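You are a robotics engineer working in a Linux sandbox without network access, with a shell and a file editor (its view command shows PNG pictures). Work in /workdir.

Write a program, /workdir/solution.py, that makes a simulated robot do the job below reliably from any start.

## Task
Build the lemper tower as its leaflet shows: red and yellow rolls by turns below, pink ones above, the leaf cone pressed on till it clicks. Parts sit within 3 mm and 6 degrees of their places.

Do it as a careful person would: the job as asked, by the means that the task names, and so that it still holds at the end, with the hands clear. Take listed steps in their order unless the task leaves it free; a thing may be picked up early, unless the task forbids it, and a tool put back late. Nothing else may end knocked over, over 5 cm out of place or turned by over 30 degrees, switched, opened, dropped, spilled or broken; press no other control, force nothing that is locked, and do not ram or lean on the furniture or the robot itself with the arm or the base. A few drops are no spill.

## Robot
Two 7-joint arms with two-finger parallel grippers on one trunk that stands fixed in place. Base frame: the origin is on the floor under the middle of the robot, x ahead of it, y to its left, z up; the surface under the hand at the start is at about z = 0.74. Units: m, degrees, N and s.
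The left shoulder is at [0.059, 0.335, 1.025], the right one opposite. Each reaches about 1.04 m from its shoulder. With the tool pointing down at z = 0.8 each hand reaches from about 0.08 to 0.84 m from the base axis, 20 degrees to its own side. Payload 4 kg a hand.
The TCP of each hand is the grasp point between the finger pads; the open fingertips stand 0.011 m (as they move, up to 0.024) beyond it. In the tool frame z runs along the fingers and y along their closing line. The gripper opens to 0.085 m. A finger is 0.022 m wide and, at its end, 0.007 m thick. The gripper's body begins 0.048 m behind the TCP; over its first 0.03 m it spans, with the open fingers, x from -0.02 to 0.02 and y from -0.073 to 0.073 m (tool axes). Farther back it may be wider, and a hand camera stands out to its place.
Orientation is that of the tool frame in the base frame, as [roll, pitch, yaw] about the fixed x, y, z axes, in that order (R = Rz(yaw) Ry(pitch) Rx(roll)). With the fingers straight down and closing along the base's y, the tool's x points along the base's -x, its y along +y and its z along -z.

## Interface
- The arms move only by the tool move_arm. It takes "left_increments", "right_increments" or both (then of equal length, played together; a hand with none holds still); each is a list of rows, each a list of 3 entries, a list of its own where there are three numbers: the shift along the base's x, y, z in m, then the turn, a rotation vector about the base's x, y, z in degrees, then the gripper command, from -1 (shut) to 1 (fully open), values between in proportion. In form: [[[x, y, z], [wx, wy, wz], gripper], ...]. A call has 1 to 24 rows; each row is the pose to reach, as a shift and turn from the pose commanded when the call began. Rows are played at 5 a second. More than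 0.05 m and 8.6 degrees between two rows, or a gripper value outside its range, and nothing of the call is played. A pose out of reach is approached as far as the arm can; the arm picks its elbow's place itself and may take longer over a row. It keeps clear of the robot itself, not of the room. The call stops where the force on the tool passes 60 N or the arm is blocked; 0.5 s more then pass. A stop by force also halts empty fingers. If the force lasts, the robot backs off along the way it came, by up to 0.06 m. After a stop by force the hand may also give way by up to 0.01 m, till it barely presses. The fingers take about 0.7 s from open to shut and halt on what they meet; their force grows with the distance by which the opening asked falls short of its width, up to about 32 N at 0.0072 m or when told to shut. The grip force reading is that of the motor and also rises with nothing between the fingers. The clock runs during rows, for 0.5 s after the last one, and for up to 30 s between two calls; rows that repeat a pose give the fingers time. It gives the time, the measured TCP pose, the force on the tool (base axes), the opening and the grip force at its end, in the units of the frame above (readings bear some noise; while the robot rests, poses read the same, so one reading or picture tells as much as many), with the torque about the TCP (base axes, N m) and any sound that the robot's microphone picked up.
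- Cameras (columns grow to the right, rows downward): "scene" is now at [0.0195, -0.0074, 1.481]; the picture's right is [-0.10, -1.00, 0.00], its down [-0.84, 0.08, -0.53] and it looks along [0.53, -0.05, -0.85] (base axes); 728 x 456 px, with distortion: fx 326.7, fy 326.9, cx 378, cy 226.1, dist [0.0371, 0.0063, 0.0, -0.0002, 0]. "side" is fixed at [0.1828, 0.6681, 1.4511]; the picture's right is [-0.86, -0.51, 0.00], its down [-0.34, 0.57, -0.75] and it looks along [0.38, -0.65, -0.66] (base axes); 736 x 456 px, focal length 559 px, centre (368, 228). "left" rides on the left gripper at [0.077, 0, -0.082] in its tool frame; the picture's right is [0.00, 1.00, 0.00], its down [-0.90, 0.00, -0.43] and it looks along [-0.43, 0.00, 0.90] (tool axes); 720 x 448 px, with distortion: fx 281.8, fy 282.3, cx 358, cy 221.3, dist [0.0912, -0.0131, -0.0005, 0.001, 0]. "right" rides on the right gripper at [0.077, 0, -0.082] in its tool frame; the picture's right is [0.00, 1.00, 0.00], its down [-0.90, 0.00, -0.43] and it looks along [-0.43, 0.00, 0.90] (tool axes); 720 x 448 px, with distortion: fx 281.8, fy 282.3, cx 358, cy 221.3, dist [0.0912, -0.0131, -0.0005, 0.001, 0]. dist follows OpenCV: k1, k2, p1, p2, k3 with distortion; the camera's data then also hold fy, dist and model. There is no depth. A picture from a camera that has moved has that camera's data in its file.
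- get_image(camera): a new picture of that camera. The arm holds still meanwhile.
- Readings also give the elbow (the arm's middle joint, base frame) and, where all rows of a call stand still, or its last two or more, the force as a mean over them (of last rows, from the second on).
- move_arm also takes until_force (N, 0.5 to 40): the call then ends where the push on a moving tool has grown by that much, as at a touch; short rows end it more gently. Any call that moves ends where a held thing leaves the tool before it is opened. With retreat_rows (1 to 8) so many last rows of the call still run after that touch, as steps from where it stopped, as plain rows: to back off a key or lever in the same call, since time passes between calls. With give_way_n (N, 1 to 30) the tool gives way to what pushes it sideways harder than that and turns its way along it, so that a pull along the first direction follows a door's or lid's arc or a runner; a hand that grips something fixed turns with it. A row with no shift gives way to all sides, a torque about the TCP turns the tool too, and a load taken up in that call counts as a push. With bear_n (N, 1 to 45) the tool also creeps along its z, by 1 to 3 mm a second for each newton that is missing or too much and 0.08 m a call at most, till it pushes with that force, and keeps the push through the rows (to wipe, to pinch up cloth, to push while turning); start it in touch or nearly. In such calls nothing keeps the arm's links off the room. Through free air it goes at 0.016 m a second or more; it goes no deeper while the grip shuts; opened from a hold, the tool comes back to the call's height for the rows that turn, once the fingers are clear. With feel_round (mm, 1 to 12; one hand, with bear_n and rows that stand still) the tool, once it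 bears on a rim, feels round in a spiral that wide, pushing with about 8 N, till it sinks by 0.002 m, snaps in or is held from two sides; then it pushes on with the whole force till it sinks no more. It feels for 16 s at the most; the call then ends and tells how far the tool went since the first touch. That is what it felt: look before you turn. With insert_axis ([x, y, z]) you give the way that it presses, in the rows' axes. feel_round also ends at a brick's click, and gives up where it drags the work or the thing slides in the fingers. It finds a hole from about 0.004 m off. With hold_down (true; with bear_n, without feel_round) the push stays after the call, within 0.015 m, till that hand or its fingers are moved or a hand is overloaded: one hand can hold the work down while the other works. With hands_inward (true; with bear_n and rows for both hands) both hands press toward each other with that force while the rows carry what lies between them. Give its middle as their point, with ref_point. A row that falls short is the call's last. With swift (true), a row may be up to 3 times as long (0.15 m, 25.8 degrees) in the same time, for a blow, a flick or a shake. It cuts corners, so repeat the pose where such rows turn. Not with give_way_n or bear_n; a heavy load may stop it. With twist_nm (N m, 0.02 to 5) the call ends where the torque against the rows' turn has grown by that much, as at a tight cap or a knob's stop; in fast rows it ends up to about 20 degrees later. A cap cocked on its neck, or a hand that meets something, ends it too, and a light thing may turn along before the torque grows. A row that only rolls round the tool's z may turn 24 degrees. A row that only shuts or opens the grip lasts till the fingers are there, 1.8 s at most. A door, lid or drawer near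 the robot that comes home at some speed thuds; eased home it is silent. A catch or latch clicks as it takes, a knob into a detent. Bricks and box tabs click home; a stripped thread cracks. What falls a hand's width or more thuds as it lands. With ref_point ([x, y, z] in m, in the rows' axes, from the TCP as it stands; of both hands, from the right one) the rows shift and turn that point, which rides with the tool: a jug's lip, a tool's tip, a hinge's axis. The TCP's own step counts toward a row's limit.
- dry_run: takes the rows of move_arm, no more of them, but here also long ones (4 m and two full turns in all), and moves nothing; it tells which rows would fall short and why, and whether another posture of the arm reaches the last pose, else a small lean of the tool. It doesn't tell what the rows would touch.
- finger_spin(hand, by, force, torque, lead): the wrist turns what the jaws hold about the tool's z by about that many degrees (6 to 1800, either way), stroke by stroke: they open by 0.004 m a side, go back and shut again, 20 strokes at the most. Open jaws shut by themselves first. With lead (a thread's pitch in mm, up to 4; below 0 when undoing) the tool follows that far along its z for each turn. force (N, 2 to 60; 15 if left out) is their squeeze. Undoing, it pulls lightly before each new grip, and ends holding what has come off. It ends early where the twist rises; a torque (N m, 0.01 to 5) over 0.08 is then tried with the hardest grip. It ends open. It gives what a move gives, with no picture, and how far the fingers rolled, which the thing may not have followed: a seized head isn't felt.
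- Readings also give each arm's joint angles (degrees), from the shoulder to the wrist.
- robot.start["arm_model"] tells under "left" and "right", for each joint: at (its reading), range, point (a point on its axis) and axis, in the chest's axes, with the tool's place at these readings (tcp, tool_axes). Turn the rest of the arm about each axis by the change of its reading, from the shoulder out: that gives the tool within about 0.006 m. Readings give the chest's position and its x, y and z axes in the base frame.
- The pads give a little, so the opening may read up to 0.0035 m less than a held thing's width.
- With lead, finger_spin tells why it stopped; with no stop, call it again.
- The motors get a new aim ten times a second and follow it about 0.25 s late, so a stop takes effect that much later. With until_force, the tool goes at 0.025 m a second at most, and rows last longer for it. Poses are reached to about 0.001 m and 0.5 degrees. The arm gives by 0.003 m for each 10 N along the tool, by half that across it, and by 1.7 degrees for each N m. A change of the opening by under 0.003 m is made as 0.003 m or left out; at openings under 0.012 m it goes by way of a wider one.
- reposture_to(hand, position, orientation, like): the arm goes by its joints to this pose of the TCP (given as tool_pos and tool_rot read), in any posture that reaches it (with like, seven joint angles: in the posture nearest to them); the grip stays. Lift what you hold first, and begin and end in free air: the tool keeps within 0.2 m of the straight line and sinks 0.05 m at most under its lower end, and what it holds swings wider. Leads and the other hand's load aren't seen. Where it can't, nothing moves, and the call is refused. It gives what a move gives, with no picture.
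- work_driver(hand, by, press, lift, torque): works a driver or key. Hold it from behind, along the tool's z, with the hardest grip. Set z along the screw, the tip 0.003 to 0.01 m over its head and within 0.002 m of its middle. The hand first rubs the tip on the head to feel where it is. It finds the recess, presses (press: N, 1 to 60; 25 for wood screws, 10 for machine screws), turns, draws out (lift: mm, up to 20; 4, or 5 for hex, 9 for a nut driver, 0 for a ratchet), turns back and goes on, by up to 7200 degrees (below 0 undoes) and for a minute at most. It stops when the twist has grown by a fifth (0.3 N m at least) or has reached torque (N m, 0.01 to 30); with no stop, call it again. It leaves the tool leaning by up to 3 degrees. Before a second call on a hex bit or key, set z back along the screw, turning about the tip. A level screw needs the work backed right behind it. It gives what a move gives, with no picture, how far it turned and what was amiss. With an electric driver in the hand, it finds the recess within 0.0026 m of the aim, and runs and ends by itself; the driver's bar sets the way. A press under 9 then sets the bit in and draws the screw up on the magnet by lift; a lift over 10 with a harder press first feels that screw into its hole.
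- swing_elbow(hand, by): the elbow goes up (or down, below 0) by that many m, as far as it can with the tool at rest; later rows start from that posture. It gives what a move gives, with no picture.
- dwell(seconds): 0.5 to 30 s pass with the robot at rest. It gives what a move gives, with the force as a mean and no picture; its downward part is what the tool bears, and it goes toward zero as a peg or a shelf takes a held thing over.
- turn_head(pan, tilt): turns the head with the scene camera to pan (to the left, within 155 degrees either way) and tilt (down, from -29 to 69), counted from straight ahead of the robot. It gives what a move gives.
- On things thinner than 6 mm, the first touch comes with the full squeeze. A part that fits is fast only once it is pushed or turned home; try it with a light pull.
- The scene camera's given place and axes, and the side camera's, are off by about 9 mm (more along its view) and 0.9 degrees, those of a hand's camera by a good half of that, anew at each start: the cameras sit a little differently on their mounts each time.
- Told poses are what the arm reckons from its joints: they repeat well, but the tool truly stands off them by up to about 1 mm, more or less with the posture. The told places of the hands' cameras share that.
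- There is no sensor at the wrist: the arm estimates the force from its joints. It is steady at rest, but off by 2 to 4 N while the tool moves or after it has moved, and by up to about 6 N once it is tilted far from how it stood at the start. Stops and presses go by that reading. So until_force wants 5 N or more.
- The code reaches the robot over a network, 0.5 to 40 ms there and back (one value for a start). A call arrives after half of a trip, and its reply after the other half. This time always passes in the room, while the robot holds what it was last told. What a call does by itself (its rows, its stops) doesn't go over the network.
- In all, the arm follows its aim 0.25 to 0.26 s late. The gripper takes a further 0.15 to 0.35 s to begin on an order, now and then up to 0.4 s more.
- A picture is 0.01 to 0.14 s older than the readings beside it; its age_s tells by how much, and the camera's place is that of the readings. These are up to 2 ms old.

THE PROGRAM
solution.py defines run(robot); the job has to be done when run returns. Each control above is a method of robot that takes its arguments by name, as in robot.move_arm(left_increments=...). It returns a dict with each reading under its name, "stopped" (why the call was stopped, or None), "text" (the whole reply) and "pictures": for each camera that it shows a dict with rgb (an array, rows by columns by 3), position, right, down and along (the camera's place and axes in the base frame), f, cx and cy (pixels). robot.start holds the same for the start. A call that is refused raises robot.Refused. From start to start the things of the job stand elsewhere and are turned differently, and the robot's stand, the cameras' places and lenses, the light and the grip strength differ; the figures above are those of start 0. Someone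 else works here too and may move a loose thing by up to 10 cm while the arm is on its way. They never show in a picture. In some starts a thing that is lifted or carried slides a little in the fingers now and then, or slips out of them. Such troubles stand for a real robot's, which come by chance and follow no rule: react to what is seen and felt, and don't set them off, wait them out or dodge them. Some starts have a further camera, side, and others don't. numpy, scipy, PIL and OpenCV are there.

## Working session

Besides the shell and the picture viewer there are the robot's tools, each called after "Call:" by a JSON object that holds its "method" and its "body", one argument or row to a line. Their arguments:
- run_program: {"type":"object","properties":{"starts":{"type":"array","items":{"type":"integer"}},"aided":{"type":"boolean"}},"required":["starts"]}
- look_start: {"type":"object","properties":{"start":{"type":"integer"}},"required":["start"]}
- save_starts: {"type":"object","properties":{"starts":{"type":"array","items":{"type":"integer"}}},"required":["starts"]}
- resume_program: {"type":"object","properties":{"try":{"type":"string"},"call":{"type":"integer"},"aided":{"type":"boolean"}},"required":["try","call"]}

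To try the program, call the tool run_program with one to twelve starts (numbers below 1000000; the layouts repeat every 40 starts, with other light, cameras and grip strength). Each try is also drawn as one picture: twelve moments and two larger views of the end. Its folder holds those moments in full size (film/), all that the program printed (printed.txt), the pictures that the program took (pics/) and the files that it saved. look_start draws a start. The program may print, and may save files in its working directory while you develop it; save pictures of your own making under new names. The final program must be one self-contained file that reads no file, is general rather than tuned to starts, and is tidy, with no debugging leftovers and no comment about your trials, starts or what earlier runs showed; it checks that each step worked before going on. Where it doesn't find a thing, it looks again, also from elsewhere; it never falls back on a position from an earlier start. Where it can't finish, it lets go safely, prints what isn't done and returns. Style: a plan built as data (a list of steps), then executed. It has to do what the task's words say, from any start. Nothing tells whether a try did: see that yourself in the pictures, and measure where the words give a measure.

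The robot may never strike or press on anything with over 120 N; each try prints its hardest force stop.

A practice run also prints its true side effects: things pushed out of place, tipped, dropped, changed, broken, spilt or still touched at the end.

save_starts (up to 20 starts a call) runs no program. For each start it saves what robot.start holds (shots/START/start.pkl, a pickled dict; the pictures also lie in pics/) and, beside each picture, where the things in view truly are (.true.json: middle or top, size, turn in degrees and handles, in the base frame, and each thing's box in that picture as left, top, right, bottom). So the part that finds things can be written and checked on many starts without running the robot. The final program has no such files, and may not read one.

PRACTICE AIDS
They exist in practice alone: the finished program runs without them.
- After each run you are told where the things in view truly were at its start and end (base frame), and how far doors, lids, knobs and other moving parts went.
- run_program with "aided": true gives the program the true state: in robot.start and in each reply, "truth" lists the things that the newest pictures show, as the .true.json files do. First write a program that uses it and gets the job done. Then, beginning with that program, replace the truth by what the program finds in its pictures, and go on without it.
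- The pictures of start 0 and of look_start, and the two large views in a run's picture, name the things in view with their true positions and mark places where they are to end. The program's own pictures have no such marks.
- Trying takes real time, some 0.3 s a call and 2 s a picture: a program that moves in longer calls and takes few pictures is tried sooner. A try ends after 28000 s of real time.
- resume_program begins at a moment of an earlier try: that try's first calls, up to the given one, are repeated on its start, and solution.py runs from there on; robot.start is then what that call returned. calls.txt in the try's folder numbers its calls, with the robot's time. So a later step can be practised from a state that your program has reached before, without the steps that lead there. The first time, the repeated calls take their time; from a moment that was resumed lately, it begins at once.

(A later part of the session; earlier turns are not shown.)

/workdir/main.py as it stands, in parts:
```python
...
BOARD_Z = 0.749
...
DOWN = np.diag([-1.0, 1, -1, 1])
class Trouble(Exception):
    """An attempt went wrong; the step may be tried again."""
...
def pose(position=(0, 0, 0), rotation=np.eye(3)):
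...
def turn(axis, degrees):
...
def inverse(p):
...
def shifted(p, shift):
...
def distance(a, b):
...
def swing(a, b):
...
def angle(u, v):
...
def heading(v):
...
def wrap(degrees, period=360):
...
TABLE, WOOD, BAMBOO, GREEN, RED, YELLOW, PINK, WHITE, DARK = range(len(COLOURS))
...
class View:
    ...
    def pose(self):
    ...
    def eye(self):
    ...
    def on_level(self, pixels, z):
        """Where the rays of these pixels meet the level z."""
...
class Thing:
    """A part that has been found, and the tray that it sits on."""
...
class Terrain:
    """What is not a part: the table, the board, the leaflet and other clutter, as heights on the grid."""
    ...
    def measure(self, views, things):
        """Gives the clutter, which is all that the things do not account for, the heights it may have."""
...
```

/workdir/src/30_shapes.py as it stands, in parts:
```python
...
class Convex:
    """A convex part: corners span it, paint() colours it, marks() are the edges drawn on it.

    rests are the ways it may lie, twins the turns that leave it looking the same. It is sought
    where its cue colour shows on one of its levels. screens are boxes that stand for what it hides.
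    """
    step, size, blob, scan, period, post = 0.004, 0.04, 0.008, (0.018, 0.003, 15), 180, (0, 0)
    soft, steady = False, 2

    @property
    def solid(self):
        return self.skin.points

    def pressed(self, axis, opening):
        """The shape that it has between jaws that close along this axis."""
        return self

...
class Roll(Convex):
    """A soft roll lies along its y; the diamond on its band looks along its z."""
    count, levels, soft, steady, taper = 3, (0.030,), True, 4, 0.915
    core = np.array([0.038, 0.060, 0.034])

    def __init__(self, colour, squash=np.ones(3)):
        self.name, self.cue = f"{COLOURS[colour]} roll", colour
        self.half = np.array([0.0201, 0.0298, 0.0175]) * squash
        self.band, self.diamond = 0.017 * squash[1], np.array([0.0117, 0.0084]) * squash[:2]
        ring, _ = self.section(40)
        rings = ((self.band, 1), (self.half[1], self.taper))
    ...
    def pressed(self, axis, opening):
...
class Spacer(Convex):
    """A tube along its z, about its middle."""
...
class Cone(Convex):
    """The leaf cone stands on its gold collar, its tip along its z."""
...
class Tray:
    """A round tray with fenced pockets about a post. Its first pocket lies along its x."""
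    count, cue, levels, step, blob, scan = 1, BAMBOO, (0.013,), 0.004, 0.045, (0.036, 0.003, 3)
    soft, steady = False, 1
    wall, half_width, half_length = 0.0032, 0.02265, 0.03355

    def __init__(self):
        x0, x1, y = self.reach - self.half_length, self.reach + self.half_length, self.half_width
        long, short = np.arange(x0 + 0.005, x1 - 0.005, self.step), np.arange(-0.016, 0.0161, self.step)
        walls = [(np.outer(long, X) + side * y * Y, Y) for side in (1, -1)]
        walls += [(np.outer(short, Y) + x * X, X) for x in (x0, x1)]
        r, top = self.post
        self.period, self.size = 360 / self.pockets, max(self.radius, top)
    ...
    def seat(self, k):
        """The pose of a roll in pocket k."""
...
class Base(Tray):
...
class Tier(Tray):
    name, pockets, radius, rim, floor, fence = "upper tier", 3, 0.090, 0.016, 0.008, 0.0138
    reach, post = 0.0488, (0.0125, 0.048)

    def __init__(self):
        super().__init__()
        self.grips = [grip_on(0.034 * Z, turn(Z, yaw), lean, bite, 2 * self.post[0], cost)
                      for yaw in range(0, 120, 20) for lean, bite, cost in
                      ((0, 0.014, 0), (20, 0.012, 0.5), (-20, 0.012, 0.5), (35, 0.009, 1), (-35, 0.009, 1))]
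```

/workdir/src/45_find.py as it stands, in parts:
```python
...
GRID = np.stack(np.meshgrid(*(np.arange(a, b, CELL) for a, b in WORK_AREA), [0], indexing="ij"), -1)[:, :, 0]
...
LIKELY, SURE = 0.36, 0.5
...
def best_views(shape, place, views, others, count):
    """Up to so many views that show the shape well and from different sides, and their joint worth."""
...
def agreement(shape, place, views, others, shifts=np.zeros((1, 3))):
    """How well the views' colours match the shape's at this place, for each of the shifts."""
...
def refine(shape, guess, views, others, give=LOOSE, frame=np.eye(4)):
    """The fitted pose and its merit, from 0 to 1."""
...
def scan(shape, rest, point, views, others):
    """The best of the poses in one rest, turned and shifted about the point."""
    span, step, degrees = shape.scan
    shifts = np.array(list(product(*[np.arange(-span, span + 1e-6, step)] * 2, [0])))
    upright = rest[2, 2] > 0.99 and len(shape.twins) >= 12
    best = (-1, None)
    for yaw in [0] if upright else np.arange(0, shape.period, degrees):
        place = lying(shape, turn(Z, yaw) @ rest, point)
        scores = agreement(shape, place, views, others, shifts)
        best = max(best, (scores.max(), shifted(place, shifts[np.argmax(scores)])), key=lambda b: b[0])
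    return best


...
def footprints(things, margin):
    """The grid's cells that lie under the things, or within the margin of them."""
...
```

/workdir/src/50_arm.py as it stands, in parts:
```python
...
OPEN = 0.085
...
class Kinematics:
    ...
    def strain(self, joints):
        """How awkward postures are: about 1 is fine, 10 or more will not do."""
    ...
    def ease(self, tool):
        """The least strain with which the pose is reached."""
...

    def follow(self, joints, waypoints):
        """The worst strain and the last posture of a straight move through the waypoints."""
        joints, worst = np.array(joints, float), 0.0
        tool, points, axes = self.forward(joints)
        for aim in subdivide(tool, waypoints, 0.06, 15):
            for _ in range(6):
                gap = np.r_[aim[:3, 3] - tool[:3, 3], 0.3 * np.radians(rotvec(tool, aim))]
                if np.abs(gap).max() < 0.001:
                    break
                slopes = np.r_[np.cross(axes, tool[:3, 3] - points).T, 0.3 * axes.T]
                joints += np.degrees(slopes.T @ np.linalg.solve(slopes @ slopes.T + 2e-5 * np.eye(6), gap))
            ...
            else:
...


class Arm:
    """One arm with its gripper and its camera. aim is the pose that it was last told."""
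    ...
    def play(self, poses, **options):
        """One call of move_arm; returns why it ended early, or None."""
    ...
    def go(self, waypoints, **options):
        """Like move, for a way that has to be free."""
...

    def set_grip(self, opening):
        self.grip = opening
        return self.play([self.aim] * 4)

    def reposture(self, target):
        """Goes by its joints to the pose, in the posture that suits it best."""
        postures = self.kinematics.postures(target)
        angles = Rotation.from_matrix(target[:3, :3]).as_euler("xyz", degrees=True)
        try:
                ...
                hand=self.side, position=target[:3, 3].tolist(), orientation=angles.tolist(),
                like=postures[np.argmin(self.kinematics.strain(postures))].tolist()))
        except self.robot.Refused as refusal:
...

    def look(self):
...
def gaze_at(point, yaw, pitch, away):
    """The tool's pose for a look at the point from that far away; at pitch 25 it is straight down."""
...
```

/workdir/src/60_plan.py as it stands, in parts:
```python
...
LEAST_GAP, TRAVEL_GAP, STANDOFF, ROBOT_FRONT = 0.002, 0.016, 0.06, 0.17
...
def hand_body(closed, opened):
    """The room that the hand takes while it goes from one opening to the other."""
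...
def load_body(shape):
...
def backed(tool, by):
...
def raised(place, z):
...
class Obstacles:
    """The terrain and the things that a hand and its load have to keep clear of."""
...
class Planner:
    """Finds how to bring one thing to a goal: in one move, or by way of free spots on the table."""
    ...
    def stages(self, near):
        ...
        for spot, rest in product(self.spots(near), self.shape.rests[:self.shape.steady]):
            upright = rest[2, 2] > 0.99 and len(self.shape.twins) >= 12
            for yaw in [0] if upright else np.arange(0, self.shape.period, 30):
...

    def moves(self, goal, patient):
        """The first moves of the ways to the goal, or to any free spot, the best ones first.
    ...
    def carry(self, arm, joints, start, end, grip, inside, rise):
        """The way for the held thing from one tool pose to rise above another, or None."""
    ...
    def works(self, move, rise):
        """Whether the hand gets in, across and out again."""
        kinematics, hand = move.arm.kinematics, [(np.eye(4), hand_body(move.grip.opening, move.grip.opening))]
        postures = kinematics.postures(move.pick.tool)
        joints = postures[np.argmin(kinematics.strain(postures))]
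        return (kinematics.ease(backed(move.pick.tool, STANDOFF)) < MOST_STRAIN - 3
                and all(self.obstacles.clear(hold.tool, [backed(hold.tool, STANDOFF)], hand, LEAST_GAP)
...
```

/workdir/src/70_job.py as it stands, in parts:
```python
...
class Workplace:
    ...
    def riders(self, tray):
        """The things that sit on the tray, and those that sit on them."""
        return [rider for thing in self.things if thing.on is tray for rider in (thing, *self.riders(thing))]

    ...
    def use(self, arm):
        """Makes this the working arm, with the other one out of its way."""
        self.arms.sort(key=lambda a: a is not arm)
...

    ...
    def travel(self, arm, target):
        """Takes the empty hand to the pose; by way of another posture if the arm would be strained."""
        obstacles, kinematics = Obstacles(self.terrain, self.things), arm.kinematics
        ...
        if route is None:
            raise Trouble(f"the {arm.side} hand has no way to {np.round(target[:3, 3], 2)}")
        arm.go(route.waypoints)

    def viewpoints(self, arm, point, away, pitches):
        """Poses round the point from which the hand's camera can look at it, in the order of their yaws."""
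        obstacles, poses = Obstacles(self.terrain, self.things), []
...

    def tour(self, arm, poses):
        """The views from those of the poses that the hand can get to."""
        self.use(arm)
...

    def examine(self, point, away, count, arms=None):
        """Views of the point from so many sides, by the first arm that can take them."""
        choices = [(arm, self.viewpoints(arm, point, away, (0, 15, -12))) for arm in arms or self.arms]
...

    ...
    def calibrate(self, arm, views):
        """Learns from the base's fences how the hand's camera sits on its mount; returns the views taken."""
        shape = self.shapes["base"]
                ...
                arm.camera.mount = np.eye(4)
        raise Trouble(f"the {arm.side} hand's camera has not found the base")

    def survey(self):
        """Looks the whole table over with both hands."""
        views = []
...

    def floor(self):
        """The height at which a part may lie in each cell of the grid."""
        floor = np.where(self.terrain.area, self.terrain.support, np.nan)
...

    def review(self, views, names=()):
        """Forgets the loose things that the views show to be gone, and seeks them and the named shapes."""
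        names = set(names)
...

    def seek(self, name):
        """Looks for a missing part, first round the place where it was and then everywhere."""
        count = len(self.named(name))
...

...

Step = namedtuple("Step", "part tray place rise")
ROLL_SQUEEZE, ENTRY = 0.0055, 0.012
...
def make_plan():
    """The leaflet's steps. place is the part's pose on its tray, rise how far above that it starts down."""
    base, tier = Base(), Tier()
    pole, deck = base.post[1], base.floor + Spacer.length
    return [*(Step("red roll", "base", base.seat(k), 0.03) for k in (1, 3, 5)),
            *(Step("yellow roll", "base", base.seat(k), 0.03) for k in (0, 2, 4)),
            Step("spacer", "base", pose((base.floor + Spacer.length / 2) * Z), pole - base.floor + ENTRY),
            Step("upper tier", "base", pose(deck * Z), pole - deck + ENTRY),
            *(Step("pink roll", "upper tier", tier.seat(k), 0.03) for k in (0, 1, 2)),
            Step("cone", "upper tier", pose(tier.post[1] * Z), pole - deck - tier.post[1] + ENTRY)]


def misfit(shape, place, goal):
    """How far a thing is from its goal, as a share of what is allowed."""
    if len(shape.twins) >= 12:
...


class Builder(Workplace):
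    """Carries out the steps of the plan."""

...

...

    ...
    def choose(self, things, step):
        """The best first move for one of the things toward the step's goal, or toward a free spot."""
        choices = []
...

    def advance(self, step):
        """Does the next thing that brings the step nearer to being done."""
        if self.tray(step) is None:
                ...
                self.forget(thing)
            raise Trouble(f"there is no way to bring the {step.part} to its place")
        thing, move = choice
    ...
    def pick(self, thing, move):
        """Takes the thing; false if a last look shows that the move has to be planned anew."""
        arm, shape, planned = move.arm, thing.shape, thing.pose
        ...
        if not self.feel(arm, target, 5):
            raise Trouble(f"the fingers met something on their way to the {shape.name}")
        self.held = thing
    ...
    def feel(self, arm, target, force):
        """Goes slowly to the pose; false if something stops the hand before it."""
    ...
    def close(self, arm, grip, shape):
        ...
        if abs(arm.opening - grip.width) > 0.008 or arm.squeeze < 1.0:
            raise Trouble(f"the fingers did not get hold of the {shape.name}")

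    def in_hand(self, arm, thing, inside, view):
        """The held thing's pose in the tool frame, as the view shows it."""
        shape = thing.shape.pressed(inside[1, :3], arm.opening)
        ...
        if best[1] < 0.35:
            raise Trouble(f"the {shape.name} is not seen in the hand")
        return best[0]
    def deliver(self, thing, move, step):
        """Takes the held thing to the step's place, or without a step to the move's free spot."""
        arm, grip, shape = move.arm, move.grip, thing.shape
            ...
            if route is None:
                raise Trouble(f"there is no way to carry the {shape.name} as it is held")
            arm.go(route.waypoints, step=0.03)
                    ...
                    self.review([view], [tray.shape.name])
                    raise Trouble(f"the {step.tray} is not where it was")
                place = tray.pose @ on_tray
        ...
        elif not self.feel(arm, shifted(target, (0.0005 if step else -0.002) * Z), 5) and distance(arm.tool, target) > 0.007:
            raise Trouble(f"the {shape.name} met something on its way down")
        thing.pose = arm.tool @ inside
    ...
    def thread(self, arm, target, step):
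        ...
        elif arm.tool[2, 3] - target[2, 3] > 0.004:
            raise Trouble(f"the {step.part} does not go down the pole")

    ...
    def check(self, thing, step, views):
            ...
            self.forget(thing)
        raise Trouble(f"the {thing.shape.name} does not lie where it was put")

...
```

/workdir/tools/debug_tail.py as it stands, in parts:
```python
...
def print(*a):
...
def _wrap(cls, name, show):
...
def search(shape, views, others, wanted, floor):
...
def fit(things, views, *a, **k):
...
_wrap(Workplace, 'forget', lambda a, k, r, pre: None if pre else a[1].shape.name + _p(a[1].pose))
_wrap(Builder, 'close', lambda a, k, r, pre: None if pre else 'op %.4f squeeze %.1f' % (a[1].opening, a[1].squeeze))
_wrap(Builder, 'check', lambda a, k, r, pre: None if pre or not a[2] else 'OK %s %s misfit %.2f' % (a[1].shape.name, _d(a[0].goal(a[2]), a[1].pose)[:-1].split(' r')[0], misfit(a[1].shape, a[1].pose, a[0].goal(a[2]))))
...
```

View /workdir/view/a.png

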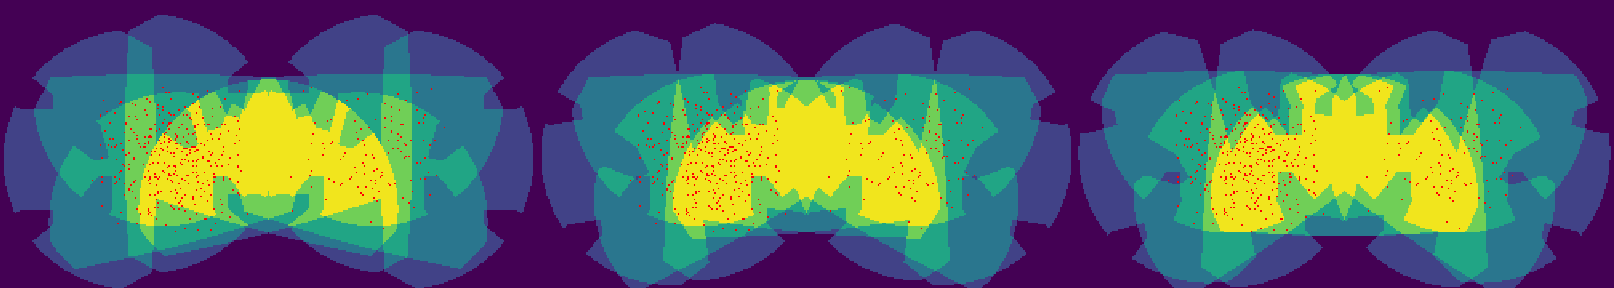

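```bash
cd /workdir; ls src; cat build.sh; git status 2>/dev/null | head -3; cp -r src src_bak1; tail -5 runs/007_start2/printed.txt; head -20 runs/007_start2/calls.txt | cut -c1-200
```

```text
10_head.py
20_view.py
30_shapes.py
40_fit.py
45_find.py
47_terrain.py
50_arm.py
60_plan.py
70_job.py
#!/bin/bash
cd /workdir
cat src/[0-9]*.py > main.py
if [ "$1" = dbg ]; then cat main.py tools/debug_tail.py > solution.py; elif [ "$1" = final ]; then cp main.py solution.py; fi
  File "solution.py", line 1661, in recover
    raise SystemExit
SystemExit

pics 41 real 333s
1 4.2 s move_arm
2 8.2 s move_arm
3 11.5 s move_arm
4 11.6 s get_image
5 26.6 s reposture_to
6 29.9 s move_arm
7 30.0 s get_image
8 34.6 s move_arm
9 34.6 s get_image
10 39.3 s move_arm
11 39.3 s get_image
12 44.2 s move_arm
13 44.2 s get_image
14 47.4 s move_arm
15 47.5 s get_image
16 51.1 s move_arm
17 51.1 s get_image
18 54.7 s move_arm
19 54.8 s get_image
20 59.0 s move_arm
```

```bash
cd /workdir; rm src/70_job.py; cat > src/70_place.py <<'EOF'
# ------------------------------------------------------------------- seeing and getting about

SURVEY = ((0.42, 0.02, 15), (0.39, 0.30, 22), (0.50, 0.50, 90), (0.62, 0.33, 180), (0.55, 0.30, 270))
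SURVEY_Z = 1.05
HUB, PARKING = (0.44, 0.36, 1.13), (0.36, 0.68, 1.10)
EVEN_FLOOR = np.full(GRID.shape[:2], BOARD_Z)


def upright_hand(arm, position, yaw):
    """A pose with the fingers down; position and yaw are the left arm's, and mirrored for the right."""
    return shifted(turn(Z, yaw * arm.outward) @ DOWN, np.multiply(position, (1, arm.outward, 1)))


class Workplace:
    """The arms, the working one first, and what their cameras have shown of the table and the parts."""

    def __init__(self, robot):
        self.arms = [Arm(robot, "left"), Arm(robot, "right")]
        shapes = (Base(), Tier(), Roll(RED), Roll(YELLOW), Roll(PINK), Cone(), Spacer())
        self.shapes = {shape.name: shape for shape in shapes}
        self.things, self.terrain, self.last_seen = [], None, {}

    def named(self, name):
        return [thing for thing in self.things if thing.shape.name == name]

    def without(self, *things):
        return [thing for thing in self.things if thing not in things]

    def riders(self, tray):
        """The things that sit on the tray, and those that sit on them."""
        return [rider for thing in self.things if thing.on is tray for rider in (thing, *self.riders(thing))]

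    def forget(self, thing):
        for gone in (thing, *self.riders(thing)):
            self.last_seen[gone.shape.name] = gone.middle
            self.things = self.without(gone)

    def use(self, arm):
        """Makes this the working arm, with the other one out of its way."""
        if arm is not self.arms[0]:
            self.park(self.arms[0])
            self.arms.reverse()

    def park(self, arm):
        parking = upright_hand(arm, PARKING, 150)
        if distance(arm.aim, parking) > 0.02:
            self.travel(arm, parking)

    def travel(self, arm, target):
        """Takes the empty hand to the pose; by way of another posture if the arm would be strained."""
        obstacles, kinematics = Obstacles(self.terrain, self.things), arm.kinematics
        hand = hand_body(*sorted((arm.grip, round(arm.opening, 3))))
        route = obstacles.route(arm, arm.joints, arm.aim, target, hand)
        if route is None or kinematics.strain(route.joints) > kinematics.ease(target) + 2.5:
            hubs = [upright_hand(arm, HUB, yaw) for yaw in range(60, 301, 60)]
            if arm.aim[2, 3] < 1.02 or arm.aim[0, 3] > 0.56:
                ways = (obstacles.route(arm, arm.joints, arm.aim, hub, hand)
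                        for hub in sorted(hubs, key=lambda hub: swing(hub, arm.aim)))
                arm.go(next((way.waypoints for way in ways if way), [raised(backed(arm.aim, 0.04), 1.02)]))
            onward = [(obstacles.route(arm, kinematics.best_posture(hub), hub, target, hand), hub) for hub in hubs]
            onward = [(way.strain + swing(hub, target) / 100, k) for k, (way, hub) in enumerate(onward) if way]
            if onward:
                arm.reposture(hubs[min(onward)[1]])
            route = obstacles.route(arm, arm.joints, arm.aim, target, hand)
        if route is None:
            raise Trouble(f"the {arm.side} hand has no way to {np.round(target[:3, 3], 2)}")
        arm.go(route.waypoints)

    def viewpoints(self, arm, point, away):
        """Poses round the point from which the hand's camera can look at it, in the order of their yaws."""
        obstacles, poses = Obstacles(self.terrain, self.things), []
        bearing = heading(point - arm.kinematics.shoulder)
        for k, yaw in enumerate(range(30, 331, 30)):
            for pitch in np.roll((0, 15, -12), k):
                tool = gaze_at(point, bearing + yaw * arm.outward, pitch, away)
                if arm.kinematics.ease(tool) < 4 and obstacles.gap(tool, hand_body(OPEN, OPEN)) > 0.025:
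                    poses.append(tool)
                    break
        return poses

    def tour(self, arm, poses):
        """The views from those of the poses that the hand can get to."""
        self.use(arm)
        arm.grip, views = OPEN, []
        first, last = (arm.kinematics.best_posture(tool)[6] - arm.joints[6] for tool in (poses[0], poses[-1]))
        for target in poses if abs(first) < abs(last) else poses[::-1]:
            try:
                self.travel(arm, target)
                views.append(arm.look())
            except Trouble as trouble:
                print(f"A view is left out: {trouble}.")
        return views

    def examine(self, point, away, count, arms=None):
        """Views of the point from so many sides, by the first arm that can take them."""
        choices = [(arm, self.viewpoints(arm, point, away)) for arm in arms or self.arms]
        arm, poses = max(choices, key=lambda choice: min(len(choice[1]), 6))
        picks = np.unique((np.linspace(0, 1, 2 * count + 1)[1::2] * len(poses)).astype(int))
        return self.tour(arm, [poses[k] for k in picks]) if poses else []

    def calibrate(self, arm, views):
        """Learns from the base's fences how the hand's camera sits on its mount; returns the views taken."""
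        shape = self.shapes["base"]
        for view in sorted(views, key=lambda v: abs(v.on_level(v.centre, BOARD_Z)[0, 1])):
            for base in search(shape, [view], [], 1, EVEN_FLOOR):
                yaw = wrap(heading(base.pose[:3, 0]), shape.period)
                base.pose = pose((*base.pose[:2, 3], BOARD_Z)) @ turn(Z, yaw)
                self.things = [base]
                close = self.examine(base.pose[:3, 3] + shape.floor * Z, 0.29, 5, [arm])
                if len(close) < 3:
                    continue
                base.pose, _ = fit([base], close, (0.02, 0.02, 0.001, 0.3, 0.3, 5),
                                   reaches=(14, 11, 8, 6, 4, 3, 2, 2, 1.5, 1.5), camera=arm.camera)
                if min(fit([base], [v], (0.001,) * 3 + (0.2,) * 3, reaches=(2,))[1] for v in close) > 0.55:
                    arm.calibrated = True
                    return close
                arm.camera.mount = np.eye(4)
        raise Trouble(f"the {arm.side} hand's camera has not found the base")

    def survey(self):
        """Looks the whole table over with both hands."""
        views = []
        self.park(self.arms[1])
        for arm in list(self.arms):
            own = self.tour(arm, [upright_hand(arm, (x, y, SURVEY_Z), yaw) for x, y, yaw in SURVEY])
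            views += own
            if not arm.calibrated:
                self.terrain = Terrain(views)
                views += self.calibrate(arm, own)
        self.terrain = Terrain(views)
        self.review(views, self.shapes)
        self.terrain.measure(views, self.things)

    def floor(self):
        """The height at which a part may lie in each cell of the grid."""
        floor = np.where(self.terrain.area, self.terrain.support, np.nan)
        for tray in self.named("base") + self.named("upper tier"):
            floor[footprints([tray], 0)] = tray.pose[2, 3] + tray.shape.floor + 0.002
        return floor

    def review(self, views, names=()):
        """Forgets the loose things that the views show to be gone, and seeks them and the named shapes."""
        names = set(names)
        for thing in [t for t in self.things if views and t.on is None and not self.riders(t)]:
            others = self.without(thing)
            shown, worth = best_views(thing.shape, thing.pose, views, others, 3)
            if worth > 0.6 and agreement(thing.shape, thing.pose, shown, others)[0] < 0.42:
                self.forget(thing)
                names.add(thing.shape.name)
        for name, shape in self.shapes.items():
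            wanted = shape.count - len(self.named(name))
            if name in names and wanted and views:
                self.things += search(shape, views, self.things, wanted, self.floor())

    def seek(self, name):
        """Looks for a missing part, first round the place where it was and then everywhere."""
        count = len(self.named(name))
        if name in self.last_seen:
            self.review(self.examine(np.r_[self.last_seen.pop(name)[:2], 0.78], 0.33, 3), [name])
        if len(self.named(name)) <= count:
            self.survey()
        if len(self.named(name)) <= count:
            raise Trouble(f"the {name} is not to be seen")

    def carry_along(self, tray, place):
        """Gives a tray a new pose, and with it all that sits on it."""
        change = place @ inverse(tray.pose)
        for thing in (tray, *self.riders(tray)):
            thing.pose = change @ thing.pose

    def follow_tray(self, tray, views):
        """Brings the pose of a tray up to date; false if the views do not show it where it was."""
        rolls = [thing for thing in self.things if thing.on is tray and thing.shape.soft]
        lean = 0.6 if tray.on else 0.2
        place, share = fit([tray, *rolls], views, (0.004, 0.004, 0.001, lean, lean, 3), others=self.things)
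        if share > 0.45:
            self.carry_along(tray, place)
        return share > 0.45


EOF
cat > src/80_build.py <<'EOF'
# ---------------------------------------------------------------------------------- building

Step = namedtuple("Step", "part tray place rise")
Carried = namedtuple("Carried", "thing move origin")
ROLL_SQUEEZE, LIFT, ENTRY = 0.0055, 0.03, 0.012
MOST_OFFSET, MOST_TURN = 0.0028, 5.0
MOST_TROUBLES, MOST_MOVES = 6, 90


def make_plan():
    """The leaflet's steps. place is the part's pose on its tray, rise how far above that it starts down."""
    base, tier = Base(), Tier()
    pole, deck, sleeve = base.post[1], base.floor + Spacer.length, tier.post[1]
    return [*(Step("red roll", "base", base.seat(k), LIFT) for k in (1, 3, 5)),
            *(Step("yellow roll", "base", base.seat(k), LIFT) for k in (0, 2, 4)),
            Step("spacer", "base", pose((base.floor + Spacer.length / 2) * Z), pole - base.floor + ENTRY),
            Step("upper tier", "base", pose(deck * Z), pole - deck + ENTRY),
            *(Step("pink roll", "upper tier", tier.seat(k), LIFT) for k in (0, 1, 2)),
            Step("cone", "upper tier", pose(sleeve * Z), pole - deck - sleeve + ENTRY)]


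def misfit(shape, place, goal):
    """How far a thing is from its goal, as a share of what is allowed."""
    if shape.round:
        askew = min(angle(place[:3, 2], (goal @ twin)[:3, 2]) for twin in shape.twins[:2])
    else:
        askew = min(swing(place, goal @ twin) for twin in shape.twins)
    offset = np.linalg.norm((place[:3, 3] - goal[:3, 3]) * (1, 1, 0.7))
    return max(offset / MOST_OFFSET, askew / MOST_TURN)


class Builder(Workplace):
    """Carries out the steps of the plan."""

    def __init__(self, robot, plan):
        super().__init__(robot)
        self.plan, self.failed, self.carried = plan, [], None
        self.clicked, self.inspected = False, True

    def tray(self, step):
        return next(iter(self.named(step.tray)), None)

    def goal(self, step):
        return self.tray(step).pose @ step.place

    def seated(self, thing, step):
        return (thing.shape.name == step.part and self.tray(step) is not None
                and misfit(thing.shape, thing.pose, self.goal(step)) < 1)

    def done(self, step):
        return any(self.seated(thing, step) for thing in self.things) and (step.part != "cone" or self.clicked)

    def settle(self):
        """Notes which things sit in their places; the others are loose."""
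        for thing in self.things:
            thing.on = next((self.tray(step) for step in self.plan if self.seated(thing, step)), None)

    def loose(self, name):
        return [thing for thing in self.named(name) if thing.on is None]

    def choose(self, things, step):
        """The best first move for one of the things toward the step's goal, or toward a free spot."""
        for patient in (False, True):
            choices = []
            for thing in things:
                planner = Planner(self.arms, self.terrain, thing, self.without(thing))
                for move in planner.moves(self.goal(step) if step else None, patient):
                    tried = any(arm is move.arm and distance(tool, move.pick.tool) < 0.003
                                and swing(tool, move.pick.tool) < 5 for arm, tool in self.failed)
                    if not tried and planner.works(move, step.rise if move.final else LIFT):
                        choices.append((thing, move))
                        break
            if choices:
                return min(choices, key=lambda choice: choice[1].cost)
        return None

    def next_move(self, step):
        """A thing and its move: the step's part, or something that is in that part's way."""
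        shape, parts = self.shapes[step.part], self.loose(step.part)
        movable = [thing for thing in self.without(*self.named("base")) if thing.on is None]
        strays = [thing for thing in movable if Obstacles(None, [thing]).gap(self.goal(step), load_body(shape)) < 0.001]
        neighbours = [thing for thing in movable
                      if any(0 < np.linalg.norm(thing.middle - p.middle) < 0.07 + thing.shape.size for p in parts)]
        return (self.choose([thing for thing in strays if thing in parts] if strays else parts, step)
                or self.choose(strays or neighbours, None))

    def advance(self, step):
        """Does the next thing that brings the step nearer to being done."""
        if self.tray(step) is None or not self.loose(step.part):
            return self.seek(step.part if self.tray(step) else step.tray)
        choice = self.next_move(step)
        if choice is None:
            self.failed = []
            for thing in self.loose(step.part):
                self.forget(thing)
            raise Trouble(f"there is no way to bring the {step.part} to its place")
        thing, move = choice
        if move.final and isinstance(thing.shape, Tray) and not (self.inspected and move.arm is self.arms[0]):
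            return self.inspect([move.arm])
        if self.pick(thing, move):
            self.deliver(thing, move, step if move.final else None)

    def pick(self, thing, move):
        """Takes the thing; false if a last look shows that the move has to be planned anew."""
        arm, grip, shape, planned = move.arm, move.grip, thing.shape, thing.pose
        self.use(arm)
        self.failed.append((arm, move.pick.tool))
        arm.grip = grip.opening
        self.travel(arm, backed(move.pick.tool, STANDOFF))
        views, known = [arm.look()], list(self.things)
        place, merit = refine(shape, planned, views, self.without(thing), (0.006, 0.006, 0.002, 3, 3, 10))
        if merit < SURE:
            self.forget(thing)
            self.review(views)
            self.seek(shape.name)
            return False
        thing.pose = place
        self.review(views)
        target = place @ inverse(planned) @ move.pick.tool
        gap = Obstacles(self.terrain, self.without(thing)).gap(target, hand_body(grip.width, grip.opening))
        if (known != self.things or gap < LEAST_GAP / 2
                or distance(target, move.pick.tool) > 0.008 or swing(target, move.pick.tool) > 12):
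            self.failed.pop()
            return False
        arm.go([backed(target, 0.035)])
        if not arm.feel(target, 5):
            raise Trouble(f"the fingers met something on their way to the {shape.name}")
        self.carried = Carried(thing, move, arm.aim)
        arm.set_grip(grip.width - ROLL_SQUEEZE if shape.soft else 0.0)
        if not arm.holds(grip.width):
            raise Trouble(f"the fingers did not get hold of the {shape.name}")
        self.failed.pop()
        return True

    def in_hand(self, arm, thing, inside, view):
        """The held thing's pose in the tool frame, as the view shows it."""
        shape = thing.shape.pressed(inside[1, :3], arm.opening)
        best = (None, 0.0)
        for x, z, degrees in [(0, 0, 0), *product((0, -0.007, 0.007), (0, 0.007), (0, -15, 15))]:
            guess = Thing(shape, arm.tool @ pose(x * X + z * Z) @ turn(Y, degrees) @ inside)
            place, share = fit([guess], [view], (0.005, 0.001, 0.004, 0.7, 8, 1.5), arm.tool,
                               reaches=(10, 7, 5, 3, 2, 1.5))
            best = max(best, (inverse(arm.tool) @ place, share), key=lambda b: b[1])
            if best[1] > 0.6:
                break
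        if best[1] < 0.35:
            raise Trouble(f"the {shape.name} is not seen in the hand")
        return best[0]

    def line_up(self, thing, move, step, put):
        """Brings the held thing above its place, put on the step's tray or the table; returns the tool's goal."""
        arm, shape, rise = move.arm, thing.shape, step.rise if step else LIFT
        inside = inverse(arm.tool) @ thing.pose
        for _ in range(4):
            place = self.tray(step).pose @ put if step else put
            route = Planner([arm], self.terrain, thing, self.without(thing)).carry(
                arm, arm.joints, arm.aim, place @ inverse(inside), move.grip, inside, rise)
            if route is None:
                raise Trouble(f"there is no way to carry the {shape.name} as it is held")
            arm.go(route.waypoints, step=0.03)
            if not arm.holds(move.grip.width):
                raise Trouble(f"the {shape.name} has slipped out of the fingers")
            view = arm.look()
            inside = self.in_hand(arm, thing, inside, view)
            thing.pose = arm.tool @ inside
            if step and not isinstance(shape, Tray) and not self.follow_tray(self.tray(step), [view]):
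                raise Trouble(f"the {step.tray} is not where it was")
            entry = shifted(self.tray(step).pose @ put if step else put, rise * Z)
            if distance(thing.pose, entry) < 0.005 and swing(thing.pose, entry) < 6:
                break
        arm.go([entry @ inverse(inside)])
        thing.pose = entry
        return shifted(entry, -rise * Z) @ inverse(inside)

    def deliver(self, thing, move, step):
        """Takes the held thing to the step's place, or without a step to the move's free spot."""
        arm, shape = move.arm, thing.shape
        thing.pose = arm.tool @ inverse(move.grip.tool)
        put = inverse(self.tray(step).pose) @ move.put.place if step else move.put.place
        target = self.line_up(thing, move, step, put)
        inside = inverse(arm.tool) @ thing.pose
        if step and not shape.soft:
            self.thread(arm, target, step)
        elif not arm.feel(shifted(target, (0.0005 if step else -0.002) * Z), 5) and distance(arm.tool, target) > 0.007:
            raise Trouble(f"the {shape.name} met something on its way down")
        thing.pose = arm.tool @ inside
        self.release(arm, move.grip)
        self.inspected = False
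        self.check(thing, step)

    def thread(self, arm, target, step):
        """Slides the held part down the pole till it is felt to sit; the cone is then pressed home."""
        def above():
            return arm.tool[2, 3] - target[2, 3]

        for _ in range(3):
            arm.feel(shifted(arm.aim, (target[2, 3] - arm.aim[2, 3] - 0.004) * Z), 8)
            if above() < step.rise - ENTRY - 0.004:
                break
            arm.press(8, feel_round=4)
        if above() > step.rise - ENTRY - 0.004:
            raise Trouble(f"the {step.part} does not find the pole")
        if step.part == "cone":
            self.clicked = any("click" in arm.press(force) for force in (20, 32, 45))
        elif above() > 0.004:
            raise Trouble(f"the {step.part} does not go down the pole")

    def release(self, arm, grip):
        arm.set_grip(grip.opening)
        self.carried = None
        arm.move([backed(arm.aim, STANDOFF)], step=0.025)

    def check(self, thing, step):
        """Measures where a thing that was let go has come to rest."""
        for second_look in (False, True):
            views = self.examine(thing.middle, 0.2, 2) if second_look else [self.arms[0].look()]
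            if step and not isinstance(thing.shape, Tray):
                self.follow_tray(self.tray(step), views)
            place, merit = refine(thing.shape, thing.pose, views, self.without(thing), (0.004, 0.004, 0.002, 4, 4, 6))
            if merit > SURE and (not step or misfit(thing.shape, place, self.goal(step)) < 0.8):
                break
        thing.pose = place
        if merit < SURE:
            self.forget(thing)
        if merit < SURE or step and not self.seated(thing, step):
            raise Trouble(f"the {thing.shape.name} does not lie where it was put")

    def inspect(self, arms=None):
        """Measures the top tray of the tower, and what sits on it, afresh."""
        tray = next(thing for thing in self.named("upper tier") + self.named("base") if thing.on or thing.shape.name == "base")
        views = self.examine(tray.pose[:3, 3] + 0.03 * Z, 0.27, 2, arms)
        self.inspected = True
        if not self.follow_tray(tray, views):
            self.inspected = False
            raise Trouble(f"the {tray.shape.name} is not where it was")
        for thing in [thing for thing in self.things if thing.on is tray]:
            place, merit = refine(thing.shape, thing.pose, views, self.without(thing), (0.002, 0.002, 0.001, 2, 2, 3))
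            if merit > LIKELY:
                thing.pose = place
            else:
                self.forget(thing)
        self.review(views)

    def put_back(self, arm):
        """Lowers the held thing where it was taken from; failing that, where the hand is."""
        thing, move, origin = self.carried
        inside = inverse(move.grip.tool)
        route = Planner([arm], self.terrain, thing, self.without(thing)).carry(
            arm, arm.joints, arm.aim, origin, move.grip, inside, LIFT)
        if distance(arm.aim, origin) > 0.005:
            arm.move(route.waypoints if route else [raised(arm.aim, 1.0), raised(origin, 1.0)], step=0.03)
            arm.feel(shifted(arm.aim, (origin[2, 3] - arm.aim[2, 3]) * Z), 5)

    def recover(self):
        """After trouble, leaves the hand empty and clear; what it held is then looked for anew."""
        arm = self.arms[0]
        if self.carried:
            thing, move, _ = self.carried
            if arm.squeeze > 1 and arm.opening > 0.01:
                self.put_back(arm)
            thing.pose = arm.tool @ inverse(move.grip.tool)
            self.forget(thing)
            self.release(arm, move.grip)
            self.last_seen[thing.shape.name] = thing.middle
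        elif arm.aim[2, 3] < 0.95:
            arm.move([backed(arm.aim, 0.04)], step=0.025)

    def build(self):
        troubles, step = 0, None
        for _ in range(MOST_MOVES):
            self.settle()
            previous, step = step, next((step for step in self.plan if not self.done(step)), None)
            troubles *= step is previous
            if troubles >= MOST_TROUBLES or step is None and self.inspected:
                break
            try:
                self.advance(step) if step else self.inspect()
            except Trouble as trouble:
                print(f"Trouble: {trouble}.")
                troubles += 1
                self.recover()
        try:
            self.park(self.arms[0])
        except Trouble as trouble:
            print(f"Trouble: {trouble}.")
        undone = [f"{step.part} on the {step.tray}" for step in self.plan if not self.done(step)]
        print(f"Not done: {', '.join(undone)}." if undone else "The tower is built.")


def run(robot):
    Builder(robot, make_plan()).build()
EOF
python3 - <<'EOF'
import re
def sub(f,a,b,n=1):
    s=open(f).read(); assert a in s,(f,a); open(f,'w').write(s.replace(a,b) if n==0 else s.replace(a,b,n))
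f='src/50_arm.py'
sub(f,'''    def follow(self, joints''','''    def best_posture(self, tool):
        postures = self.postures(tool)
        return postures[np.argmin(self.strain(postures))]

    def follow(self, joints''')
sub(f,'''        postures = self.kinematics.postures(target)
        angles''','''        angles''')
sub(f,"like=postures[np.argmin(self.kinematics.strain(postures))].tolist()","like=self.kinematics.best_posture(target).tolist()")
sub(f,'''    def set_grip(self, opening):
        self.grip = opening
        return self.play([self.aim] * 4)
''','''    def feel(self, target, force):
        """Goes slowly to the pose; false if something stops the hand before it."""
        resting = self.force
        for _ in range(4):
            before = self.tool
            stopped = self.move([target], step=0.01, until_force=force)
            if not stopped:
                return True
            if ("force" not in stopped or np.linalg.norm(self.force - resting) > force - 1
                    or distance(before, self.tool) < 0.002 or distance(self.tool, target) < 0.004):
                break
        return distance(self.tool, target) < 0.002

    def press(self, force, **options):
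        """Bears straight down with the force; returns what the robot tells of it."""
        self.play([self.aim] * 12, bear_n=force, insert_axis=[0, 0, -1], **options)
        self.aim = self.tool
        return self.reply["text"]

    def set_grip(self, opening):
        self.grip = opening
        self.play([self.aim] * 4)

    def holds(self, width):
        return abs(self.opening - width) < 0.008 and self.squeeze > 1.0
''')
f='src/60_plan.py'
sub(f,'''        postures = kinematics.postures(move.pick.tool)
        joints = postures[np.argmin(kinematics.strain(postures))]
''','''        joints = kinematics.best_posture(move.pick.tool)
''')
sub(f,"upright = rest[2, 2] > 0.99 and len(self.shape.twins) >= 12","upright = rest[2, 2] > 0.99 and self.shape.round")
sub('src/45_find.py',"upright = rest[2, 2] > 0.99 and len(shape.twins) >= 12","upright = rest[2, 2] > 0.99 and shape.round")
f='src/30_shapes.py'
sub(f,"    soft, steady = False, 2\n","    soft, round, steady = False, True, 2\n")
sub(f,"count, levels, soft, steady, taper = 3, (0.030,), True, 4, 0.915","count, levels, soft, round, steady, taper = 3, (0.030,), True, False, 4, 0.915")
sub(f,"    soft, steady = False, 1\n","    soft, round, steady = False, False, 1\n")
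f='tools/debug_tail.py'
sub(f,"_wrap(Builder, 'close', lambda a, k, r, pre: None if pre else 'op %.4f squeeze %.1f' % (a[1].opening, a[1].squeeze))","_wrap(Arm, 'set_grip', lambda a, k, r, pre: None if pre else 'op %.4f squeeze %.1f' % (a[0].opening, a[0].squeeze))\n_wrap(Builder, 'inspect', lambda a, k, r, pre: None if pre else 'done')")
EOF
./build.sh dbg; python3 -c "import main"
```

```text
(no output)
```

Call:
{"method": "run_program", "body": {
  "starts": [2]
}}

```text
start 2: the program ran to its end; ended at 718 s after 328 calls; force stops 0; side effects: none; picture: runs/008_start2/film.png
truly, at the start (base frame, m): tower base middle [0.511, -0.064, 0.816], turned -89.0 degrees; bamboo spacer middle [0.4, -0.448, 0.778], turned -129.0 degrees; upper tier middle [0.516, -0.304, 0.773], turned -89.0 degrees; red party roll middle [0.44, 0.121, 0.766], turned -3.0 degrees; yellow party roll middle [0.385, 0.208, 0.766], turned -173.0 degrees; red party roll middle [0.537, 0.336, 0.766], turned -4.0 degrees; yellow party roll middle [0.615, 0.328, 0.766], turned 14.0 degrees; red party roll middle [0.608, 0.201, 0.766], turned -48.0 degrees; yellow party roll middle [0.507, 0.121, 0.766], turned -87.0 degrees; pink party roll middle [0.399, 0.344, 0.766], turned 121.0 degrees; pink party roll middle [0.505, 0.206, 0.766], turned -93.0 degrees; pink party roll middle [0.59, 0.123, 0.766], turned -87.0 degrees; leaf cone middle [0.63, -0.483, 0.762], turned -21.0 degrees; tower leaflet middle [0.817, 0.147, 0.873], turned -103.0 degrees; tower parts board middle [0.511, -0.064, 0.744], turned -89.0 degrees
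truly, at the end (base frame, m): tower base middle [0.511, -0.064, 0.816], turned -89.0 degrees; bamboo spacer middle [0.512, -0.063, 0.79], turned -162.0 degrees; upper tier middle [0.511, -0.063, 0.843], turned 150.0 degrees; red party roll middle [0.55, -0.127, 0.778], turned 31.0 degrees; yellow party roll middle [0.475, -0.129, 0.778], turned 151.0 degrees; red party roll middle [0.547, 0.001, 0.778], turned 151.0 degrees; yellow party roll middle [0.472, 0.001, 0.778], turned -148.0 degrees; red party roll middle [0.436, -0.064, 0.778], turned 92.0 degrees; yellow party roll middle [0.586, -0.062, 0.778], turned -89.0 degrees; pink party roll middle [0.487, -0.02, 0.843], turned 29.0 degrees; pink party roll middle [0.508, 0.265, 0.766], turned 87.0 degrees; pink party roll middle [0.562, -0.064, 0.843], turned -90.0 degrees; leaf cone middle [0.628, -0.486, 0.762], turned -58.0 degrees
[187] Trouble: the left arm was stopped: stopped in row 8 (left hand): the held thing left the tool; the commanded pose is now the measured one.
[202] Trouble: there is no way to bring the upper tier to its place.
[234] Trouble: the upper tier is not to be seen.
[257] Trouble: the upper tier is not to be seen.
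[280] Trouble: the upper tier is not to be seen.
[303] Trouble: the upper tier is not to be seen.
[326] Trouble: the upper tier is not to be seen.
[328] Not done: upper tier on the base, pink roll on the upper tier, pink roll on the upper tier, pink roll on the upper tier, cone on the upper tier.
pics 110 real 612s
```

```bash
cd /workdir; grep -n "" runs/008_start2/log.txt | sed -n '/check OK spacer/,$p' | cut -c1-220 | head -75
```

```text
136:[150 p45] check OK spacer d[0.6 0.2 0.2] misfit 0.25
137:[150 p45] choose == upper tier left cost 2.7 w25 (0.514 -0.298 0.791 lean 20 cam -59)->(0.516 -0.063 0.863 lean 20 cam -179) 
138:[155 p47]   fit base 7 v2 d[0.1 0.5 0.8] r[-0.  0. -0.] share 0.79 
139:[155 p47]   fit red roll 1 v2 d[0.4 0.2 0.3] r[-0.  -0.2  0.1] share 0.79 
140:[155 p47] refine (0.5471 0.0015 0.7772 t0.5 h151.0) 0.73
141:[155 p47]   fit red roll 1 v2 d[-0.3  0.1 -0. ] r[0.4 0.  0.4] share 0.81 
142:[155 p47] refine (0.4378 -0.0628 0.7770 t0.2 h-88.4) 0.74
143:[155 p47]   fit red roll 1 v2 d[-0.  0. -0.] r[ 0.   0.2 -0.2] share 0.81 
144:[155 p47] refine (0.5499 -0.1253 0.7772 t0.1 h30.5) 0.76
145:[155 p47]   fit yellow roll 1 v2 d[ 0.  -0.  -0.3] r[-0.2 -0.3  0.5] share 0.84 
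146:[155 p47] refine (0.4734 0.0015 0.7773 t0.6 h-148.2) 0.71
147:[155 p47]   fit yellow roll 1 v2 d[-0.   0.1 -0.3] r[0.5 0.2 0.3] share 0.74 
148:[155 p47] refine (0.4764 -0.1268 0.7772 t0.2 h-29.2) 0.64
149:[155 p47]   fit spacer 1 v2 d[ 0.1  0.  -0.1] r[-0.  0.  0.] share 0.74 
150:[155 p47] refine (0.5123 -0.0626 0.7903 t0.5 h91.1) 0.65
151:[155 p47]   fit yellow roll 1 v2 d[-0.1  0.  -0.2] r[-0.3  0.7  0.5] share 0.82 
152:[155 p47] refine (0.5853 -0.0608 0.7772 t0.3 h90.8) 0.74
153:[155 p47] inspect done
154:[155 p47] choose == upper tier left cost 2.7 w25 (0.514 -0.298 0.791 lean 20 cam -59)->(0.516 -0.063 0.864 lean 20 cam -179) 
155:[157 p48]   fit upper tier 1 v1 d[-0.1 -1.5  1.3] r[-0.1  0.5  0.1] share 0.89 
156:[157 p48] refine (0.5165 -0.3026 0.7472 t0.2 h1.1) 0.88
157:[159 p48]  move {'until_force': 5} [0.5149, -0.2996, 0.7918] F [-0.9, 2.2, 1.3] op 0.0393 0.1  
158:[160 p48] set_grip op 0.0244 squeeze 24.3
159:[163 p49]   fit upper tier 1 v1 d[-0.7  0.6 -0.7] r[-0.1  0.3 -0.3] share 0.91 
160:[165 p49]  move {'until_force': 8} [0.5161, -0.0637, 0.8616] F [-0.9, 1.2, 2.3] op 0.0244 24.8  
161:[166 p49] set_grip op 0.0387 squeeze 0.1
162:[168 p50]   fit upper tier 1 v1 d[0.4 0.3 1. ] r[ 0.  -0.1 -1.4] share 0.89 
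163:[168 p50] refine (0.5119 -0.0625 0.8170 t0.2 h-0.3) 0.88
164:[168 p50] check OK upper tier d[ 0.3  0.5 -2.2] misfit 0.57
165:[168 p50] choose == pink roll left cost 1.7 w38 (0.589 0.121 0.781 lean 1 cam 3)->(0.561 -0.063 0.857 lean 0 cam -0) 
166:[171 p51]   fit pink roll 1 v1 d[ 0.8  2.2 -0.9] r[ 0.1 -0.2  0.4] share 0.78 
167:[171 p51] refine (0.5903 0.1239 0.7648 t1.1 h93.2) 0.76
168:[173 p51]  move {'until_force': 5} [0.5901, 0.1232, 0.7796] F [0.0, 1.7, 0.8] op 0.0515 0.0  
169:[174 p51] set_grip op 0.0341 squeeze 2.7
170:[176 p52]   fit pink roll 1 v1 d[-0.6  0.5 -1.2] r[-0.1  0.2  0.1] share 0.71 
171:[176 p52]   fit upper tier 1 v1 d[ 0.7 -0.7 -0. ] r[0.  0.  0.5] share 0.86 
172:[178 p52]  move {'until_force': 5} [0.5622, -0.0636, 0.8582] F [-0.3, 1.7, 0.4] op 0.0341 2.1  
173:[179 p52] set_grip op 0.0520 squeeze 0.1
174:[181 p53]   fit upper tier 1 v1 d[-0.8  0.8 -0.2] r[-0.   0.2 -0.6] share 0.93 
175:[181 p53]   fit pink roll 1 v1 d[ 0.   0.2 -0.2] r[ 0.3 -0.4 -0.1] share 0.80 
176:[181 p53] refine (0.5618 -0.0630 0.8416 t0.7 h90.1) 0.80
177:[181 p53] check OK pink roll d[ 1.  -0.2  0. ] misfit 0.37
178:[181 p53] choose == pink roll left cost 1.7 w38 (0.506 0.204 0.780 lean 1 cam -4)->(0.488 -0.020 0.857 lean 0 cam -60) 
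179:[183 p54]   fit pink roll 1 v1 d[-0.1  2.4 -0.4] r[ 0.1 -0.4  0.9] share 0.80 
180:[183 p54] refine (0.5055 0.2069 0.7647 t0.9 h87.2) 0.74
181:[185 p54]  move {'until_force': 5} [0.5052, 0.2067, 0.7797] F [-0.8, 1.2, 0.6] op 0.0515 0.0  
182:[186 p54]  move {} [0.5052, 0.2067, 0.78] F [-0.9, 1.0, 0.5] op 0.0359 7.5 stopped in row 4 (left hand): the held thing left the tool; the comman 
183:[186 p54] set_grip op 0.0359 squeeze 7.5
184:[187 p54]  move {} [0.5037, 0.1842, 0.9329] F [-0.9, 1.3, 1.9] op 0.0328 0.0 stopped in row 8 (left hand): the held thing left the tool; the comman heard: thud
185:[187 p54] !! Trouble: the left arm was stopped: stopped in row 8 (left hand): the held thing left the tool; the commanded pose is now the measured one.
186:[187 p54] forget pink roll(0.5040 0.1843 0.9176 t1.0 h81.7)
187:[188 p54] set_grip op 0.0520 squeeze 0.0
188:[189 p54] choose == pink roll left cost 2.0 w38 (0.401 0.344 0.780 lean 0 cam 30)->(0.488 -0.020 0.857 lean 0 cam -60) 
189:[191 p55]   fit pink roll 1 v1 d[-1.7  1.  -0.5] r[ 0.5 -0.5  0.1] share 0.79 
190:[191 p55] refine (0.3997 0.3449 0.7644 t0.6 h120.5) 0.76
191:[193 p55]  move {'until_force': 5} [0.3994, 0.3446, 0.7795] F [-0.3, 1.1, 0.5] op 0.052 0.0  
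192:[194 p55] set_grip op 0.0333 squeeze 3.4
193:[197 p56]   fit pink roll 1 v1 d[-0.7  2.1 -1.3] r[0.4 0.3 0.3] share 0.54 
194:[197 p56]   fit pink roll 1 v1 d[-0.7  2.1 -1.3] r[0.4 0.3 0.3] share 0.54 
195:[197 p56]   fit pink roll 1 v1 d[ 0.5  0.2 -0.5] r[-8.  -4.5  0.4] share 0.25 
196:[197 p56]   fit pink roll 1 v1 d[-0.   0.4 -2.4] r[3.4 1.9 0.1] share 0.30 
197:[197 p56]   fit pink roll 1 v1 d[ 1.4 -1.8 -0. ] r[-0.1 -0.1  0.3] share 0.27 
198:[197 p56]   fit pink roll 1 v1 d[ 0.9 -0.6  4.4] r[-12.2  -6.9   0.3] share 0.52 
199:[197 p56]   fit pink roll 1 v1 d[-0.6  1.4  0.8] r[0.6 0.3 0.2] share 0.32 
200:[197 p56]   fit pink roll 1 v1 d[ 0.8 -0.5 -2.4] r[-3.9 -2.2  0.7] share 0.22 
201:[197 p56]   fit pink roll 1 v1 d[-0.4 -0.2  0.2] r[ 5.4  3.1 -0.4] share 0.28 
202:[197 p56]   fit pink roll 1 v1 d[ 0.9 -0.6 -1.8] r[13.3  7.7  0.3] share 0.53 
203:[197 p56]   fit pink roll 1 v1 d[ 2.4 -3.3  4.8] r[0.8 0.5 0.3] share 0.51 
204:[197 p56]   fit pink roll 1 v1 d[-0.2  0.3 -2.8] r[-7.4 -4.3  0.2] share 0.35 
205:[197 p56]   fit pink roll 1 v1 d[0.3 0.3 0.4] r[0.1 0.1 0.4] share 0.31 
206:[197 p56]   fit pink roll 1 v1 d[ 0.2 -0.2 -2.5] r[-0.2 -0.1  0.3] share 0.26 
207:[197 p56]   fit pink roll 1 v1 d[-2.1  4.7 -1.7] r[-12.5  -7.2   0.4] share 0.54 
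208:[197 p56]   fit pink roll 1 v1 d[-0.7  1.8  0.8] r[-1.6 -0.9  0.3] share 0.30 
209:[197 p56]   fit pink roll 1 v1 d[ 1.  -1.2  1.3] r[0.8 0.5 0.2] share 0.26 
210:[197 p56]   fit pink roll 1 v1 d[ 1.  -1.4  1.6] r[-1.3 -0.7  0. ] share 0.19 
```

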